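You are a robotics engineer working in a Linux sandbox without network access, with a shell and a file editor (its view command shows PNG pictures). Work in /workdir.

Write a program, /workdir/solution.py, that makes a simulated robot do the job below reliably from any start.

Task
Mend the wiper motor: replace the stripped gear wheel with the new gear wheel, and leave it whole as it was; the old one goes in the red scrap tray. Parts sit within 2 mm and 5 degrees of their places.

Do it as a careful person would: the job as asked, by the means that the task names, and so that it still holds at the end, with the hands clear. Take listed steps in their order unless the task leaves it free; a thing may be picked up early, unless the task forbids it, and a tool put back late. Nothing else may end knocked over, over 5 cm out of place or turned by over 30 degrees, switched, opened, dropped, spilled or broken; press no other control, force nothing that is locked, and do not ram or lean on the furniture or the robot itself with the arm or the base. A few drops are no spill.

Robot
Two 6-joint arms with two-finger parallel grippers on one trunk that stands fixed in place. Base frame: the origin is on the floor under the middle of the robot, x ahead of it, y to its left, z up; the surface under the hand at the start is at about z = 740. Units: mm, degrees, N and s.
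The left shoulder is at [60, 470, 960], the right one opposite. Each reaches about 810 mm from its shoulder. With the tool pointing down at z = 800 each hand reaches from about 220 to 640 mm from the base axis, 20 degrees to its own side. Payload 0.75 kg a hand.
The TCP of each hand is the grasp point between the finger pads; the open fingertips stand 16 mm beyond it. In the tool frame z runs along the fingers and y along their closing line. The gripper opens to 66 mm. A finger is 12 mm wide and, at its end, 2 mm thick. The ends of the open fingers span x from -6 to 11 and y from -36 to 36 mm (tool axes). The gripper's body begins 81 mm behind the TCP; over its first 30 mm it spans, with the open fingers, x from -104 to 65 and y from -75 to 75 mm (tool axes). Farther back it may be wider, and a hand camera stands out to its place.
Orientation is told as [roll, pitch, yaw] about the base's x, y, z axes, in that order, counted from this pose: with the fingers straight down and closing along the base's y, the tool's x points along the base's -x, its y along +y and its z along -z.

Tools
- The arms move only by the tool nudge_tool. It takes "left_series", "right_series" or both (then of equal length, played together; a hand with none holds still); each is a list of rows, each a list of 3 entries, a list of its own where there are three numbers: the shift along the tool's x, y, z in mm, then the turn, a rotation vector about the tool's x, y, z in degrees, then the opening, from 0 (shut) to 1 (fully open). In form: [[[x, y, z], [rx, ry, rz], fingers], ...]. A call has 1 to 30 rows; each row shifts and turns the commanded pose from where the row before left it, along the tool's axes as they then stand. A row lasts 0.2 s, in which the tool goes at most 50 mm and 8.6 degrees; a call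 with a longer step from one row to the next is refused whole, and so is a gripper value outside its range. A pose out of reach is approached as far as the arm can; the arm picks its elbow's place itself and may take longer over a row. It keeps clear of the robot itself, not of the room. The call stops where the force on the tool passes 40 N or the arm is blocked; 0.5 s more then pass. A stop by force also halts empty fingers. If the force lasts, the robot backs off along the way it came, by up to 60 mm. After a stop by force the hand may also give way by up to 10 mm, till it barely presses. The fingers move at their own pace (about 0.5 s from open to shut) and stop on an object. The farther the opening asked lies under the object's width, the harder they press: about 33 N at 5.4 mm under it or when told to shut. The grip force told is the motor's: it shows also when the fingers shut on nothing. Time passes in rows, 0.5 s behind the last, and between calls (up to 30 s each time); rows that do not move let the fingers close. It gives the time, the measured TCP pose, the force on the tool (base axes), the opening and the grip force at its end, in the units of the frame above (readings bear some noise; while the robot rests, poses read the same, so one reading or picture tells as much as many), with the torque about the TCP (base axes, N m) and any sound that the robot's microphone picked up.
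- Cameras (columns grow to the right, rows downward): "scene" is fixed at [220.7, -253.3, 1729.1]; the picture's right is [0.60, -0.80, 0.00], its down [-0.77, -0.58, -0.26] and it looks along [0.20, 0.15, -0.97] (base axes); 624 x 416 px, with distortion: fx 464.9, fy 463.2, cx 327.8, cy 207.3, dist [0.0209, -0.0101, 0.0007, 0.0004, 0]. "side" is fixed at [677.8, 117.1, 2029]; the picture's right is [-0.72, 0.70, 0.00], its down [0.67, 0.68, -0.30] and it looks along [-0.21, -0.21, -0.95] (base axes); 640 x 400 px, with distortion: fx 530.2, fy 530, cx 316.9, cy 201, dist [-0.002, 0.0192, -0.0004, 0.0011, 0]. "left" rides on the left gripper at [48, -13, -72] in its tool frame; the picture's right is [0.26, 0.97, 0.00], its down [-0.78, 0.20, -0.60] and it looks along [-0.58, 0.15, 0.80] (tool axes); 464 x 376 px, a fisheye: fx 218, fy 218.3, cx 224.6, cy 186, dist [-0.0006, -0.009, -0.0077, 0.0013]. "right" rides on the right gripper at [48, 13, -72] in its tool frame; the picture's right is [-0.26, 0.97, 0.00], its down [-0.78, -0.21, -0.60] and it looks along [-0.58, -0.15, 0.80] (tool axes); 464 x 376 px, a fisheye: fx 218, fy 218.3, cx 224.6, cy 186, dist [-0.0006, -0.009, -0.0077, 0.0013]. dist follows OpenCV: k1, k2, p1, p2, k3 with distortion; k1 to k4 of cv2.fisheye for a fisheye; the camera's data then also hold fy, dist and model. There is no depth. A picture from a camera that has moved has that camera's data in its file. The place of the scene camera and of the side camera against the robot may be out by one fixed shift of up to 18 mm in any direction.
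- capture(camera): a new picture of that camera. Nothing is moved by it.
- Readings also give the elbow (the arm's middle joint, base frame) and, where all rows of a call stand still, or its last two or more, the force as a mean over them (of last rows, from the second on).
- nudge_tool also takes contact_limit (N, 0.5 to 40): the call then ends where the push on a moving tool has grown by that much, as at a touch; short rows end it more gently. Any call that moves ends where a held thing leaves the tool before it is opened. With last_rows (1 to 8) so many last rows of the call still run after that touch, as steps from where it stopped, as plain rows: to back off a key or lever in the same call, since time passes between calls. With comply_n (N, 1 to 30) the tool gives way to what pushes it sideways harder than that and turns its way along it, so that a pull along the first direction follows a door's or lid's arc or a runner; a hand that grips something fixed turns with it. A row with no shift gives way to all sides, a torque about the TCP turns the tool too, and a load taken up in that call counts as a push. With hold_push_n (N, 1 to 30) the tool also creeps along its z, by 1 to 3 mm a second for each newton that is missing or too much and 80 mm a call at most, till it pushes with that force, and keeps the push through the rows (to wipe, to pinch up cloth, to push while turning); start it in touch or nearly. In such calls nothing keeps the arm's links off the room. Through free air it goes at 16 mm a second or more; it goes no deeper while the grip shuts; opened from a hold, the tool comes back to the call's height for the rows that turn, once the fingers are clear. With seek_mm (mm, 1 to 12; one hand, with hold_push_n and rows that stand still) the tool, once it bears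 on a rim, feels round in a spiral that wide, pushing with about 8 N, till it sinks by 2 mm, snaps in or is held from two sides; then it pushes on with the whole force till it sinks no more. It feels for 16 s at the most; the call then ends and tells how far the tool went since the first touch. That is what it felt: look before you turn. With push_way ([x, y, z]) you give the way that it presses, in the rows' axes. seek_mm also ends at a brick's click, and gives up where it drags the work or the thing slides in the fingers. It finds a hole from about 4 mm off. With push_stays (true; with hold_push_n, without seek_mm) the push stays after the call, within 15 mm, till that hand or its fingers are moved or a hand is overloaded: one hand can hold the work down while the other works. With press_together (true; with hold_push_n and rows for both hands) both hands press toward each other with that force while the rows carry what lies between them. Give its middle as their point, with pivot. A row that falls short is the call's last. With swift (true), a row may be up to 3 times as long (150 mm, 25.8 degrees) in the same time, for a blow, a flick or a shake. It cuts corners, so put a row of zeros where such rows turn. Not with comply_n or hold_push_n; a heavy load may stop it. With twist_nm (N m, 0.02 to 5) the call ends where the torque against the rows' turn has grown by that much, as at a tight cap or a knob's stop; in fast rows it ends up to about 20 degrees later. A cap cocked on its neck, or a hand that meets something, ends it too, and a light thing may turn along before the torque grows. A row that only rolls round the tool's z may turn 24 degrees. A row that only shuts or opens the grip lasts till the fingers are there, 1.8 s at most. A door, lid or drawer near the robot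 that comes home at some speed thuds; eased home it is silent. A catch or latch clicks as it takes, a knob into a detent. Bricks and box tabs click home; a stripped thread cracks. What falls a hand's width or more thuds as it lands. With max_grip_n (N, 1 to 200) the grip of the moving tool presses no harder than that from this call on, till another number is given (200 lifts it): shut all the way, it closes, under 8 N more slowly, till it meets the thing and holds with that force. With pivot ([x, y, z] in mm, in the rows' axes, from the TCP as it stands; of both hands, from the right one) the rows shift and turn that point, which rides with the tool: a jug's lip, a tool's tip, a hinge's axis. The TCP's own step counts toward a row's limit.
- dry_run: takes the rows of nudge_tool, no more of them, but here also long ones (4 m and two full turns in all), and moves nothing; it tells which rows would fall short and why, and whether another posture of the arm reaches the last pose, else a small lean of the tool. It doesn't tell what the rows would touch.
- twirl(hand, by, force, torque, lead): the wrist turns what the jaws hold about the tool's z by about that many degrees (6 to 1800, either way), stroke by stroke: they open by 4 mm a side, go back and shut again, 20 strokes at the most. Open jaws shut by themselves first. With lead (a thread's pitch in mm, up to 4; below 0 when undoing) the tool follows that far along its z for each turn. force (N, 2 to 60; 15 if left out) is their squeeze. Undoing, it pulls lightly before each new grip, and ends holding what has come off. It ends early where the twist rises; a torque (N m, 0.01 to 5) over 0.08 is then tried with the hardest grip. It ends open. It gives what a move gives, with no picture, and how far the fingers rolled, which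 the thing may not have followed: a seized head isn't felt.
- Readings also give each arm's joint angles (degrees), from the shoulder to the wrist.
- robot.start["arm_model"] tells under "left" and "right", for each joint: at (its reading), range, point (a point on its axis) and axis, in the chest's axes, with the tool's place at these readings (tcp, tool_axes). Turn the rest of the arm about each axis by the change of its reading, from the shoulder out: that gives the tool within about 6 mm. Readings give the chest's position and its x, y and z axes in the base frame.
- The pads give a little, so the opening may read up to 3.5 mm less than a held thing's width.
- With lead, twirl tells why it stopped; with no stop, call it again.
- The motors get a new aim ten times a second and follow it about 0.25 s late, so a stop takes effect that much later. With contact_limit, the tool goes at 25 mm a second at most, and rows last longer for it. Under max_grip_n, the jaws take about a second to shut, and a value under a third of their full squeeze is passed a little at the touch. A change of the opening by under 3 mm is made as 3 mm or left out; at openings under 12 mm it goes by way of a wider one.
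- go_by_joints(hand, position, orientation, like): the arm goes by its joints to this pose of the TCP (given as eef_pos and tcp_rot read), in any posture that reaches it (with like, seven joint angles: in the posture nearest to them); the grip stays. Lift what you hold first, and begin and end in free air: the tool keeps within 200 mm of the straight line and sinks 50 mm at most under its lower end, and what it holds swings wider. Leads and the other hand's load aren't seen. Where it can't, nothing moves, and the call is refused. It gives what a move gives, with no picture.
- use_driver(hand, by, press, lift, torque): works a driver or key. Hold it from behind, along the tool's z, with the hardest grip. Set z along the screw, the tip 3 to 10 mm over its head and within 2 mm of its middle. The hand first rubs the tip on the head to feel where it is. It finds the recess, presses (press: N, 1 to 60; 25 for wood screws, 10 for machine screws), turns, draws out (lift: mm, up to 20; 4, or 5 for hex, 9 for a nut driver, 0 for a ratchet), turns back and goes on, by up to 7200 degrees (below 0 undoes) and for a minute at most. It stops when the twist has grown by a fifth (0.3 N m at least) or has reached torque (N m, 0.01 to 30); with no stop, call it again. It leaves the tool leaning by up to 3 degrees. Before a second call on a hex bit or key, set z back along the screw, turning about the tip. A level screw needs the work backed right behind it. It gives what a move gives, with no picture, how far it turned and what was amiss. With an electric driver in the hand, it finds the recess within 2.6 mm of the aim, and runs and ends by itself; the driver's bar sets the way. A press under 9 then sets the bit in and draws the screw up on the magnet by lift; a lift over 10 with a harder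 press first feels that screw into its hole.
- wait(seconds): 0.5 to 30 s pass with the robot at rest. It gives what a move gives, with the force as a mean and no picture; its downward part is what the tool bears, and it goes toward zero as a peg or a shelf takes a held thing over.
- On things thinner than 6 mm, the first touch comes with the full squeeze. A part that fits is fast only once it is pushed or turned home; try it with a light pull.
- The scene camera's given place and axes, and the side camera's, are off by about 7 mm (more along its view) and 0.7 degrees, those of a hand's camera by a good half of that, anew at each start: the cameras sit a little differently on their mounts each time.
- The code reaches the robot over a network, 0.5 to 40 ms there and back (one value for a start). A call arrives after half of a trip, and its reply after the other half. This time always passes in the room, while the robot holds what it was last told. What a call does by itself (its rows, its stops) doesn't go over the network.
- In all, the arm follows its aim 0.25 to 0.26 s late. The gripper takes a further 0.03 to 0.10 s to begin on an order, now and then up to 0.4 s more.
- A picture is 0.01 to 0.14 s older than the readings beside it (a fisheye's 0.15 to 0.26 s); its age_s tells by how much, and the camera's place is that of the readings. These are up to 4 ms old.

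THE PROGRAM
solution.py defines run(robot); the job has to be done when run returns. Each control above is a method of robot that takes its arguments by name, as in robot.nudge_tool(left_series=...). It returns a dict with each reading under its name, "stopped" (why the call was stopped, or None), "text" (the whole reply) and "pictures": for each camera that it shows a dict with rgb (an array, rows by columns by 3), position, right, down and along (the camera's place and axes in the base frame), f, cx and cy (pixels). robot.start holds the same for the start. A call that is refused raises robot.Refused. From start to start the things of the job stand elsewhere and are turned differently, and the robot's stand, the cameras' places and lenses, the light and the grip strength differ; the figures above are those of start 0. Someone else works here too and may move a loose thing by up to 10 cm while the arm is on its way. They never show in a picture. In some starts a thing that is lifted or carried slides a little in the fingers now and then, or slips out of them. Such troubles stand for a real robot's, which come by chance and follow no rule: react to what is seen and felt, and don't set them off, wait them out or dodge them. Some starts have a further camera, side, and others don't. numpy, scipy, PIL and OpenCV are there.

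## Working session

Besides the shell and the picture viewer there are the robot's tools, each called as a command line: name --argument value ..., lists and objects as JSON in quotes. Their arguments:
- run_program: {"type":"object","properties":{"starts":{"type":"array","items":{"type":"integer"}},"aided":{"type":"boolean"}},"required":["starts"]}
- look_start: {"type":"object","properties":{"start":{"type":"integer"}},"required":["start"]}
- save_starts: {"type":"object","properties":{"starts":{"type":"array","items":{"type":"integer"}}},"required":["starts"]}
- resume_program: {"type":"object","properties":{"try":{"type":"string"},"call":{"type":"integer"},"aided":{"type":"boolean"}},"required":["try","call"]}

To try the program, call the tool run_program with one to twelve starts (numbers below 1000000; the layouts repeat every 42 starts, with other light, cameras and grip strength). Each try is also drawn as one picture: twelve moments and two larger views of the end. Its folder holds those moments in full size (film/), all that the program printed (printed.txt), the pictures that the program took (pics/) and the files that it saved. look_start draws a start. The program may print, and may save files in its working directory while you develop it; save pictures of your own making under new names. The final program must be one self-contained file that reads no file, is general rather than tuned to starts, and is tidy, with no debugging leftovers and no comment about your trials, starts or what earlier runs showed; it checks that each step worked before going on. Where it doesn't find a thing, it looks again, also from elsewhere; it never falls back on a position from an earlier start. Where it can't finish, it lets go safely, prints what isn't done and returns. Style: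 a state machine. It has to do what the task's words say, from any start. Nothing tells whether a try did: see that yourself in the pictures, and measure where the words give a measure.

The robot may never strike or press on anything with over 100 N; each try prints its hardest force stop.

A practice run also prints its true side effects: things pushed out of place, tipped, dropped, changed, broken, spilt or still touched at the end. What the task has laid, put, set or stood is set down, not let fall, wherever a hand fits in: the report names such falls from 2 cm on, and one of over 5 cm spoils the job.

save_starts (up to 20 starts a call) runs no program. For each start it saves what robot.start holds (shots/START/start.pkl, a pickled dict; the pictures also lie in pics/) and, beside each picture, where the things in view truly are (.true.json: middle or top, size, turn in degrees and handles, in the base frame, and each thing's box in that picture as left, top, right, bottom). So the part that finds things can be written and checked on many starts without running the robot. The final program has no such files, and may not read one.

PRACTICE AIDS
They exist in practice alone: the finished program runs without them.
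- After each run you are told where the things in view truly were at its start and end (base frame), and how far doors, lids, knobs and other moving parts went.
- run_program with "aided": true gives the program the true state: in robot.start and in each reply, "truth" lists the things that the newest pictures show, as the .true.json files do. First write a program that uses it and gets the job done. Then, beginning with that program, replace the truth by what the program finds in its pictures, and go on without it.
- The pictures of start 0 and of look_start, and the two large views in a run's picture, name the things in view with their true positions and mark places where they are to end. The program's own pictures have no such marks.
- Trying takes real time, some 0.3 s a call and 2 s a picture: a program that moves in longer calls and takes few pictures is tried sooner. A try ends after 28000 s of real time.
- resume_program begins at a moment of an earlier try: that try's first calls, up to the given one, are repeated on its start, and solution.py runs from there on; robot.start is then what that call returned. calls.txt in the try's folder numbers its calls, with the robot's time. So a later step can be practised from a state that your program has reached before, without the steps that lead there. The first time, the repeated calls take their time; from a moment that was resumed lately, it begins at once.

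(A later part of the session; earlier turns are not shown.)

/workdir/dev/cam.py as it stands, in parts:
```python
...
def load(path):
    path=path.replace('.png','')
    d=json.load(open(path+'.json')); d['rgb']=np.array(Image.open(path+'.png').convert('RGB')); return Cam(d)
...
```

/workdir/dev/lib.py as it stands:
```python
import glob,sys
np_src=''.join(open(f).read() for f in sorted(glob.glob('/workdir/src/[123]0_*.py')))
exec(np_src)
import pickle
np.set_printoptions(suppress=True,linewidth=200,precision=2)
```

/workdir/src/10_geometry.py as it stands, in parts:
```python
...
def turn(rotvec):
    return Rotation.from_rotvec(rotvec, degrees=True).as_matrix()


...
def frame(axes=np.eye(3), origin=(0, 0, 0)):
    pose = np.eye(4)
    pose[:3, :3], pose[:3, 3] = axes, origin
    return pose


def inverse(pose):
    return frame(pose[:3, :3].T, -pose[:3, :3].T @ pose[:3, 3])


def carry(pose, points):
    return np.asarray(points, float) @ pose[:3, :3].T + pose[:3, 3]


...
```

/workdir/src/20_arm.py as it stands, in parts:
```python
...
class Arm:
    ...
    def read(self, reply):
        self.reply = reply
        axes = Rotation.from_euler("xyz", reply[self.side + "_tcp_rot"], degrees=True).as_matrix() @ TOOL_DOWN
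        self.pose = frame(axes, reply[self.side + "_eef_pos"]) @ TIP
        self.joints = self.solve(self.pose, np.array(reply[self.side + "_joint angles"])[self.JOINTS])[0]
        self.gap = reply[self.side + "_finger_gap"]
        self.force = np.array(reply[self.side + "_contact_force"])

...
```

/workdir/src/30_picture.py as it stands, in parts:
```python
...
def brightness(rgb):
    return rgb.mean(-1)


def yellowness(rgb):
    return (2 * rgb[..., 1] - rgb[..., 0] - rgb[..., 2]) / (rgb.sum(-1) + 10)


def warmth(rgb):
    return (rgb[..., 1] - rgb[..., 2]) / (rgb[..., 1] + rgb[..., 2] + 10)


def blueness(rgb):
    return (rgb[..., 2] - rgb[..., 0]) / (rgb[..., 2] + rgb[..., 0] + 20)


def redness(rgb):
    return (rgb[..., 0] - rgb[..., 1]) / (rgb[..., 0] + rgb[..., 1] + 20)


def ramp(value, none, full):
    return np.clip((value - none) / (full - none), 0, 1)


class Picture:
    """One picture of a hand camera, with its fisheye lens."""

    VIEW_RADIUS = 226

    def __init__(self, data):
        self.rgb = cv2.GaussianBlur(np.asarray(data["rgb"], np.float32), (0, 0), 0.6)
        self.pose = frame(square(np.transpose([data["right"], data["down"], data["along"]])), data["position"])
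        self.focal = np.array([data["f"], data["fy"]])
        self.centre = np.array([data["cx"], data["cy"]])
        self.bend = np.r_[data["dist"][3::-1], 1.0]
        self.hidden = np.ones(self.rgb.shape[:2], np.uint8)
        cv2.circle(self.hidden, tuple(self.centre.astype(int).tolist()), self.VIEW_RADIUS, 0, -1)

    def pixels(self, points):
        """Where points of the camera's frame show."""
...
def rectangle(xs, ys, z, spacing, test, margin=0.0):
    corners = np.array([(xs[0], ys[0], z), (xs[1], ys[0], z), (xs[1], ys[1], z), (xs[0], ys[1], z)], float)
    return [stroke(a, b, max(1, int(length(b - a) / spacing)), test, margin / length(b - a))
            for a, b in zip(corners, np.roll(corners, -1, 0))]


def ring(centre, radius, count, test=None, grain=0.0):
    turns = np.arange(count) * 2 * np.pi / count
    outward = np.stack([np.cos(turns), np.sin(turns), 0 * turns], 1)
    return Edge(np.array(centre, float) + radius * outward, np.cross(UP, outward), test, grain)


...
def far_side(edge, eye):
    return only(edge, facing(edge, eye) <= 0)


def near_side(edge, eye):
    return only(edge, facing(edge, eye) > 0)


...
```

View /tmp/a.png

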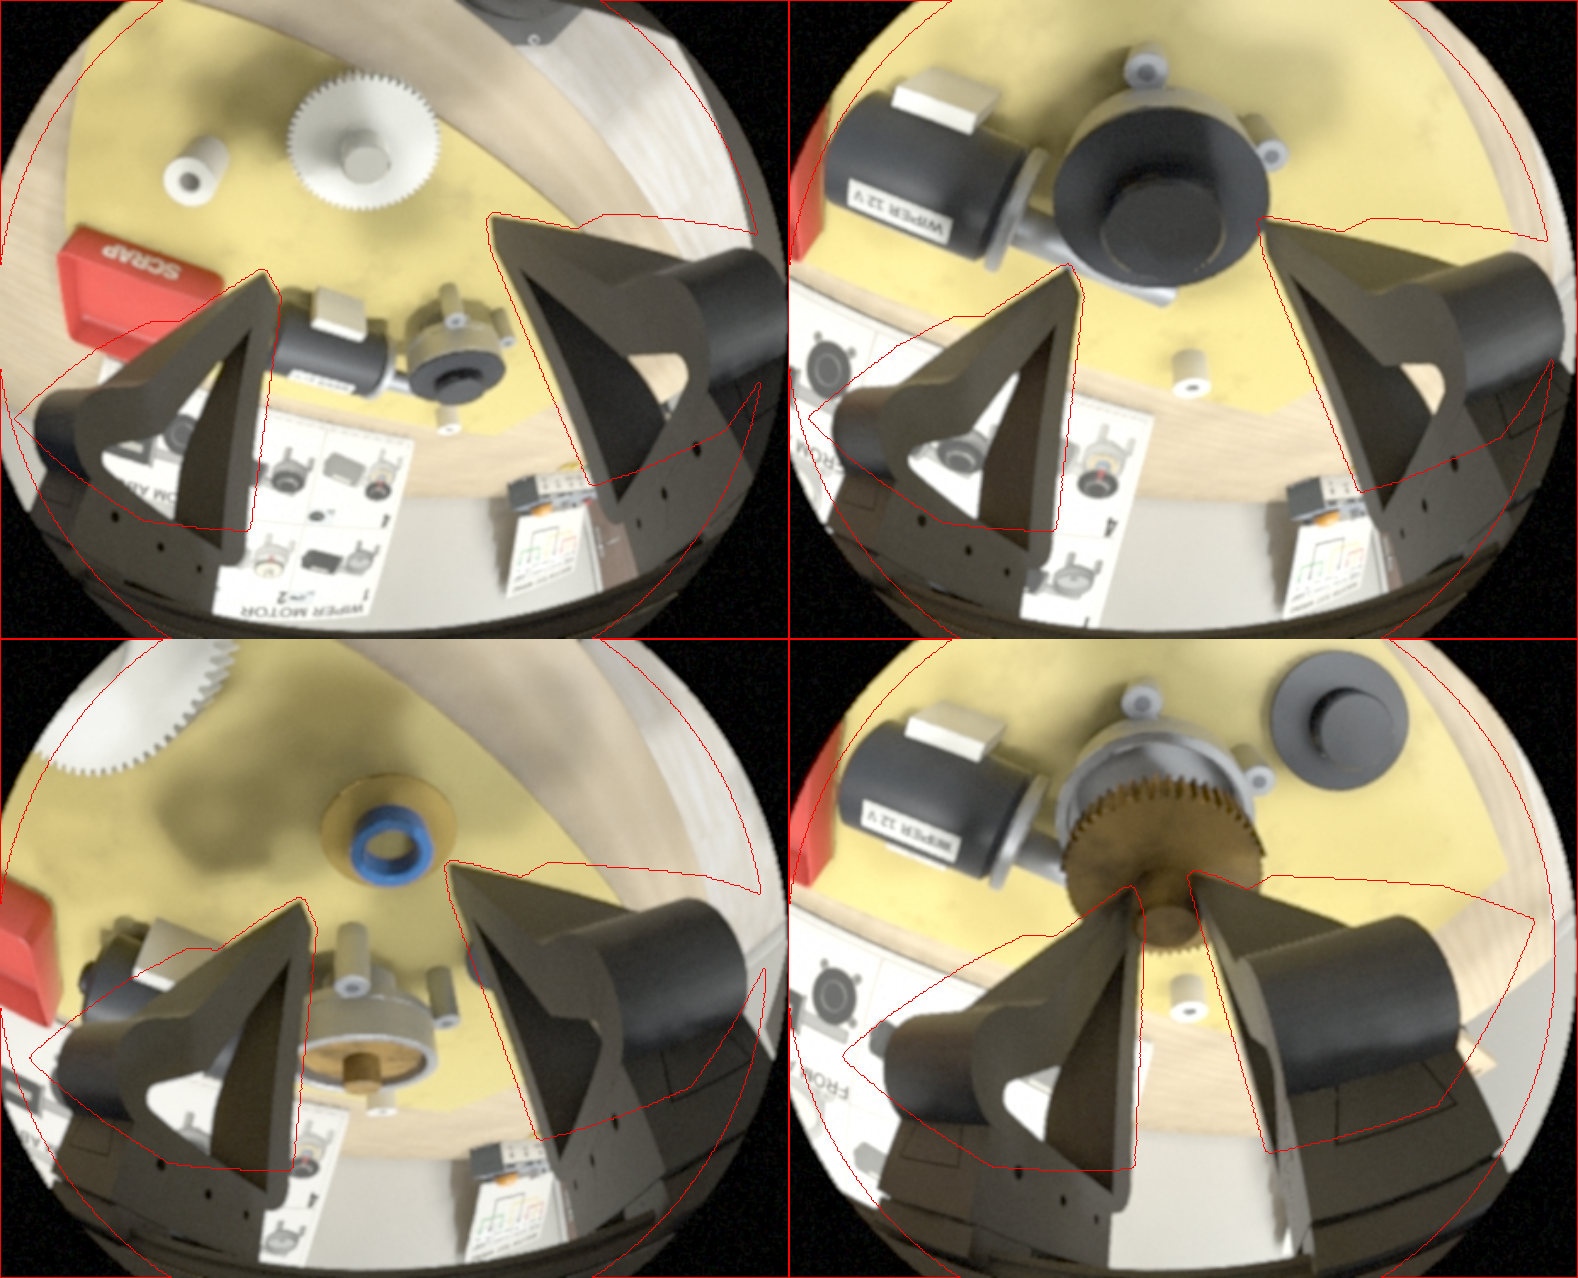

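```bash
cd /workdir && python3 - <<'EOF'
s=open('src/30_picture.py').read()
s=s.replace('''    VIEW_RADIUS = 226
''','''    VIEW_RADIUS, LAST_ROW = 226, 275
''').replace('''self.VIEW_RADIUS, 0, -1)
''','''self.VIEW_RADIUS, 0, -1)
        self.hidden[self.LAST_ROW:] = 1
''')
open('src/30_picture.py','w').write(s)
EOF
cat > src/40_things.py <<'EOF'
# ------------------------------------------------------------------------------- the board and the motor

TABLE_TOP, BOARD_TOP = 740.0, 752.0
BOARD_X, BOARD_Y = (-125.0, 175.0), (-294.0, 256.0)
RESTS = [(-50.4, -204.2, 779.0), (125.2, 111.3, 779.0)]
CASE = frame(turn([0.6, 0.2, 0.0]), (0.0, 0.0, 782.3))     # the motor's frame: the middle of the case's floor
RIM = 18.3

# What stands on the board for good, as upright walls with round ends: start, end, radius, top.
FIXTURES = [((0, 0), (0, 0), 36, 801), ((0, 0), (0, 0), 49, 784), ((42, -70), (42, -112), 29, 807),
            ((42, -50), (42, 22), 9, 792), ((25, -89), (59, -89), 25, 783)]
FIXTURES += [(rest[:2], rest[:2], 14, rest[2]) for rest in RESTS]


def yellow_inside(inner, outer):
    return ((warmth(inner) - warmth(outer) > 0.05) & (yellowness(inner) > 0.075) & (redness(outer) < 0.2)
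            & (brightness(inner) > 70) & (brightness(outer) > 50))


def grey_inside(inner, outer):
    return (warmth(outer) - warmth(inner) > 0.06) & (warmth(inner) < 0.16)


def white_inside(inner, outer):
    return (inner[..., 2] > 1.15 * outer[..., 2]) & (warmth(inner) < 0.15) & (brightness(inner) > 70)


def black_inside(inner, outer):
    return (brightness(inner) < 0.65 * brightness(outer)) & (brightness(inner) < 100)


def darker_inside(inner, outer):
    return brightness(inner) < 0.88 * brightness(outer)


def blue_inside(inner, outer):
    return (blueness(inner) - blueness(outer) > 0.15) & (blueness(inner) > 0.08)


def blue_outside(inner, outer):
    return blue_inside(outer, inner)


def brass_inside(inner, outer):
    return (warmth(inner) > 0.17) & (redness(inner) > 0.03)


def brown_inside(inner, outer):
    return (redness(inner) > 0.07) & (warmth(inner) > 0.12) & (inner[..., 0] < 0.85 * outer[..., 0])


def red_inside(inner, outer):
    return (redness(inner) > 0.28) & (redness(outer) < 0.2)


def yellow(rgb):
    return ramp(yellowness(rgb), 0.055, 0.085) * ramp(warmth(rgb), 0.12, 0.18)


def board_outline(eye):
    edges = [far_side(side, eye) for side in rectangle(BOARD_X, BOARD_Y, BOARD_TOP, 8, yellow_inside)]
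    for rest in RESTS:
        edges += [far_side(ring(rest, 13.4, 20, grey_inside), eye), near_side(ring(rest, 5.5, 12, darker_inside), eye)]
    return edges + rectangle((7.3, 15.4), (-107.2, -70.7), 782.3, 4, white_inside, 1)[:3]


def motor_outline(eye):
    """The label, the tops of two legs, and the rim of the gear case."""
    edges = rectangle((35.9, 48.5), (-109.6, -62.8), 23.7, 3, white_inside, 1)
    for leg in ((-32.2, 27.05, 0.4), (-32.2, -27.0, 0.4)):
        edges += [ring(leg, 6.65, 12, grey_inside), ring(leg, 2.8, 12, darker_inside)]
    return edges + [ring((0, 0, RIM), 35.8, 50, grey_inside)]


def ground(x, y):
    """The height of the board or the table at these places."""
    inside = (x > BOARD_X[0]) & (x < BOARD_X[1]) & (y > BOARD_Y[0]) & (y < BOARD_Y[1])
    return np.where(inside, BOARD_TOP, TABLE_TOP)


def clearance(points, walls):
    """How far the nearest of the points stays from the walls."""
    least = np.inf
    for start, end, radius, top in walls:
        run, apart = np.subtract(end, start), points[:, :2] - start
        share = np.clip(apart @ run / (run @ run + 1e-9), 0, 1)
        aside = np.linalg.norm(apart - share[:, None] * run, axis=1) - radius
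        least = min(least, np.maximum(aside, points[:, 2] - top).min())
    return least


def cloud(corners):
    """Corners and points between them, close enough together to follow the lens's bending."""
    corners = np.array(corners, float)
    shares = np.linspace(0, 0.5, 3)[:, None]
    return (corners[:, None, None] + (corners[None, :, None] - corners[:, None, None]) * shares).reshape(-1, 3)


def box(xs, ys, zs):
    return cloud([(x, y, z) for x in xs for y in ys for z in zs])


BOARD_PIECES = [np.vstack([ring((x, y, z), 14, 12).points for z in (BOARD_TOP, top)]) for x, y, top in RESTS]
BOARD_PIECES.append(box((7, 77), (-108, -70), (BOARD_TOP, 783)))
MOTOR_PIECES = [box((16, 68), (-136, -50), (-25, 16)), box((32, 52), (-130, -50), (0, 24)),
                box((33, 51), (-50, 28), (-10, 9)), box((-39, -25), (-34, 34), (-30, 1)),
                np.vstack([ring((0, 0, z), 36, 24).points for z in (-6, RIM)])]


# ------------------------------------------------------------------------------------------ loose things

class Thing:
    """Something loose.  Its frame has its origin at its foot, and z along its axis.

    likeness(rgb) is near 1 on its colour, which it shows within patch mm of the point level mm up its axis.
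    """

    turns = [np.eye(3)]

    def __init__(self, name):
        self.name, self.pose = name, None

    def middle(self, pose=None):
        return carry(self.pose if pose is None else pose, (0, 0, self.level))

    def points(self, pose=None):
        return carry(self.pose if pose is None else pose, np.vstack(self.pieces))

    def postures(self, eye, ray):
        """The ways it may lie on the ground, with its middle on this ray."""
        for axes in self.turns:
            rise = self.middle(frame(axes))[2] - self.points(frame(axes))[:, 2].min()
            middle = eye + ray * (BOARD_TOP + rise - eye[2]) / ray[2]
            middle += ray * (ground(*middle[:2]) - BOARD_TOP) / ray[2]
            yield frame(axes, middle - axes[:, 2] * self.level)


class Tray(Thing):
    level, patch, floor = 15.0, 50.0, 4.0
    pieces = [box((-55, 55), (-60, 60), (0, 30))]
    turns = [turn([0, 0, yaw]) for yaw in range(0, 180, 20)]

    def likeness(self, rgb):
        return ramp(redness(rgb), 0.2, 0.3) * ramp(warmth(rgb), 0.3, 0.2)

    def outline(self, eye):
        return ([far_side(side, eye) for side in rectangle((-55, 55), (-60, 60), 30, 5, red_inside, 8)]
                + [near_side(side, eye) for side in rectangle((-53, 53), (-58, 58), 1, 5, red_inside, 8)])

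    def walls(self):
        corners = carry(self.pose, [(-53, -58, 30), (53, -58, 30), (53, 58, 30), (-53, 58, 30)])
        return [(a[:2], b[:2], 2, max(a[2], b[2])) for a, b in zip(corners, np.roll(corners, 1, 0))]

    def holds(self, part):
        x, y, z = carry(inverse(self.pose), part.middle())
        return abs(x) < 40 and abs(y) < 45 and z < 45


class Part(Thing):
    """A round part of the motor, made of tiers (radius, bottom, top); the last one is the hub to grip.

    Its foot begins to engage entry mm over the floor of the case, and is home at seat mm.
    """

    def __init__(self, name):
        super().__init__(name)
        self.pieces = [np.vstack([ring((0, 0, z), radius, 24).points for z in ends]) for radius, *ends in self.tiers]
        self.radius = max(tier[0] for tier in self.tiers)
        self.hub, self.grip = 2 * self.tiers[-1][0], self.tiers[-1][1] + 4.0

    def walls(self):
        return [(self.middle()[:2], self.middle()[:2], self.radius, self.points()[:, 2].max())]


class Gear(Part):
    tiers = [(5.0, 0.0, 26.0), (29.5, 26.0, 38.0), (8.8, 38.0, 54.0)]
    level, patch, entry, seat = 38.0, 26.0, 0.0, -26.0
    turns = [np.eye(3)] + [turn([0, 0, yaw]) @ turn([0, 47, 0]) for yaw in range(0, 360, 30)]

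    def outline(self, eye):
        return [ring((0, 0, 38), 28.4, 56, self.test, 3.2)]


class NewGear(Gear):
    test = staticmethod(white_inside)

    def likeness(self, rgb):
        return ramp(warmth(rgb), 0.12, 0.08) * ramp(brightness(rgb), 70, 100) * ramp(redness(rgb), 0.15, 0.1)


class OldGear(Gear):
    test = staticmethod(brown_inside)

    def likeness(self, rgb):
        return ramp(redness(rgb), 0.07, 0.11) * ramp(redness(rgb), 0.35, 0.27) * ramp(warmth(rgb), 0.13, 0.18)


class Disc(Part):
    tiers = [(24.0, 0.0, 1.7), (13.0, 1.7, 13.0)]
    level, patch, entry, seat = 9.0, 13.0, 28.0, 12.0

    def likeness(self, rgb):
        return ramp(blueness(rgb), 0.08, 0.2)

    def outline(self, eye):
        return [far_side(ring((0, 0, 12.7), 13, 40, blue_inside), eye),
                near_side(ring((0, 0, 1.9), 13, 40, blue_inside), eye), ring((0, 0, 1.6), 24, 40, brass_inside)]


class Cover(Part):
    tiers = [(31.0, 0.0, 6.0), (36.0, 6.0, 9.0), (18.6, 9.0, 21.0)]
    level, patch, entry, seat = 9.0, 33.0, RIM, RIM - 6.0

    def likeness(self, rgb):
        return ramp(brightness(rgb), 115, 90) * ramp(warmth(rgb), 0.14, 0.08) * ramp(np.abs(blueness(rgb)), 0.25, 0.15)

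    def outline(self, eye):
        return [far_side(ring((0, 0, 8.8), 35.8, 80, black_inside), eye),
                near_side(ring((0, 0, 7.2), 35.8, 80, black_inside), eye)]


EOF
cat > /tmp/t1.py <<'EOF'
exec(open('/workdir/dev/lib.py').read()); exec(open('/workdir/src/40_things.py').read())
log=pickle.load(open('runs/007_start0/log.pkl','rb'))
for i,pts in ((41,[(200,100),(225,85),(240,125),(213,105)]),(53,[(215,80),(190,100),(235,115),(218,105),(180,50),(150,100),(260,60)]),(51,[(215,120),(185,140),(250,140),(150,100)]),(40,[(228,90),(200,115),(258,105),(230,140)]),(33,[(220,113),(190,140),(225,135)]),(25,[(215,78),(190,100)])):
    p=Picture(log[i]['pic'])
    for u,v in pts:
        c=p.rgb[v,u]; print(i,(u,v),c.round(),'warm %.2f red %.2f blue %.2f yel %.2f'%(warmth(c),redness(c),blueness(c),yellowness(c)))
EOF
python3 /tmp/t1.py
```

```text
41 (200, 100) [33. 23. 10.] warm 0.30 red 0.13 blue -0.36 yel 0.04
41 (225, 85) [88. 66. 32.] warm 0.32 red 0.13 blue -0.40 yel 0.06
41 (240, 125) [71. 54. 25.] warm 0.32 red 0.12 blue -0.40 yel 0.07
41 (213, 105) [63. 46. 20.] warm 0.34 red 0.13 blue -0.42 yel 0.06
53 (215, 80) [92. 71. 35.] warm 0.31 red 0.12 blue -0.39 yel 0.07
53 (190, 100) [76. 55. 24.] warm 0.36 red 0.14 blue -0.44 yel 0.06
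53 (235, 115) [172. 129.  65.] warm 0.31 red 0.13 blue -0.42 yel 0.06
53 (218, 105) [110.  83.  40.] warm 0.32 red 0.13 blue -0.41 yel 0.06
53 (180, 50) [163.  41.  36.] warm 0.06 red 0.54 blue -0.58 yel -0.46
53 (150, 100) [96. 18. 14.] warm 0.10 red 0.58 blue -0.63 yel -0.54
53 (260, 60) [151.  41.  37.] warm 0.05 red 0.52 blue -0.55 yel -0.44
51 (215, 120) [46. 33. 12.] warm 0.38 red 0.13 blue -0.44 yel 0.08
51 (185, 140) [28. 20.  8.] warm 0.33 red 0.13 blue -0.37 yel 0.05
51 (250, 140) [57. 40. 18.] warm 0.32 red 0.14 blue -0.40 yel 0.04
51 (150, 100) [92. 18. 14.] warm 0.10 red 0.57 blue -0.62 yel -0.52
40 (228, 90) [69. 55. 21.] warm 0.40 red 0.10 blue -0.44 yel 0.13
40 (200, 115) [78. 61. 21.] warm 0.43 red 0.11 blue -0.48 yel 0.14
40 (258, 105) [137. 109.  45.] warm 0.39 red 0.10 blue -0.46 yel 0.12
40 (230, 140) [ 37.  80. 141.] warm -0.27 red -0.31 blue 0.53 yel -0.07
33 (220, 113) [56. 46. 16.] warm 0.41 red 0.08 blue -0.43 yel 0.15
33 (190, 140) [51. 40. 13.] warm 0.44 red 0.10 blue -0.46 yel 0.14
33 (225, 135) [11. 25. 46.] warm -0.26 red -0.25 blue 0.46 yel -0.08
25 (215, 78) [70. 55. 20.] warm 0.41 red 0.10 blue -0.45 yel 0.13
25 (190, 100) [87. 68. 25.] warm 0.41 red 0.11 blue -0.46 yel 0.13
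```

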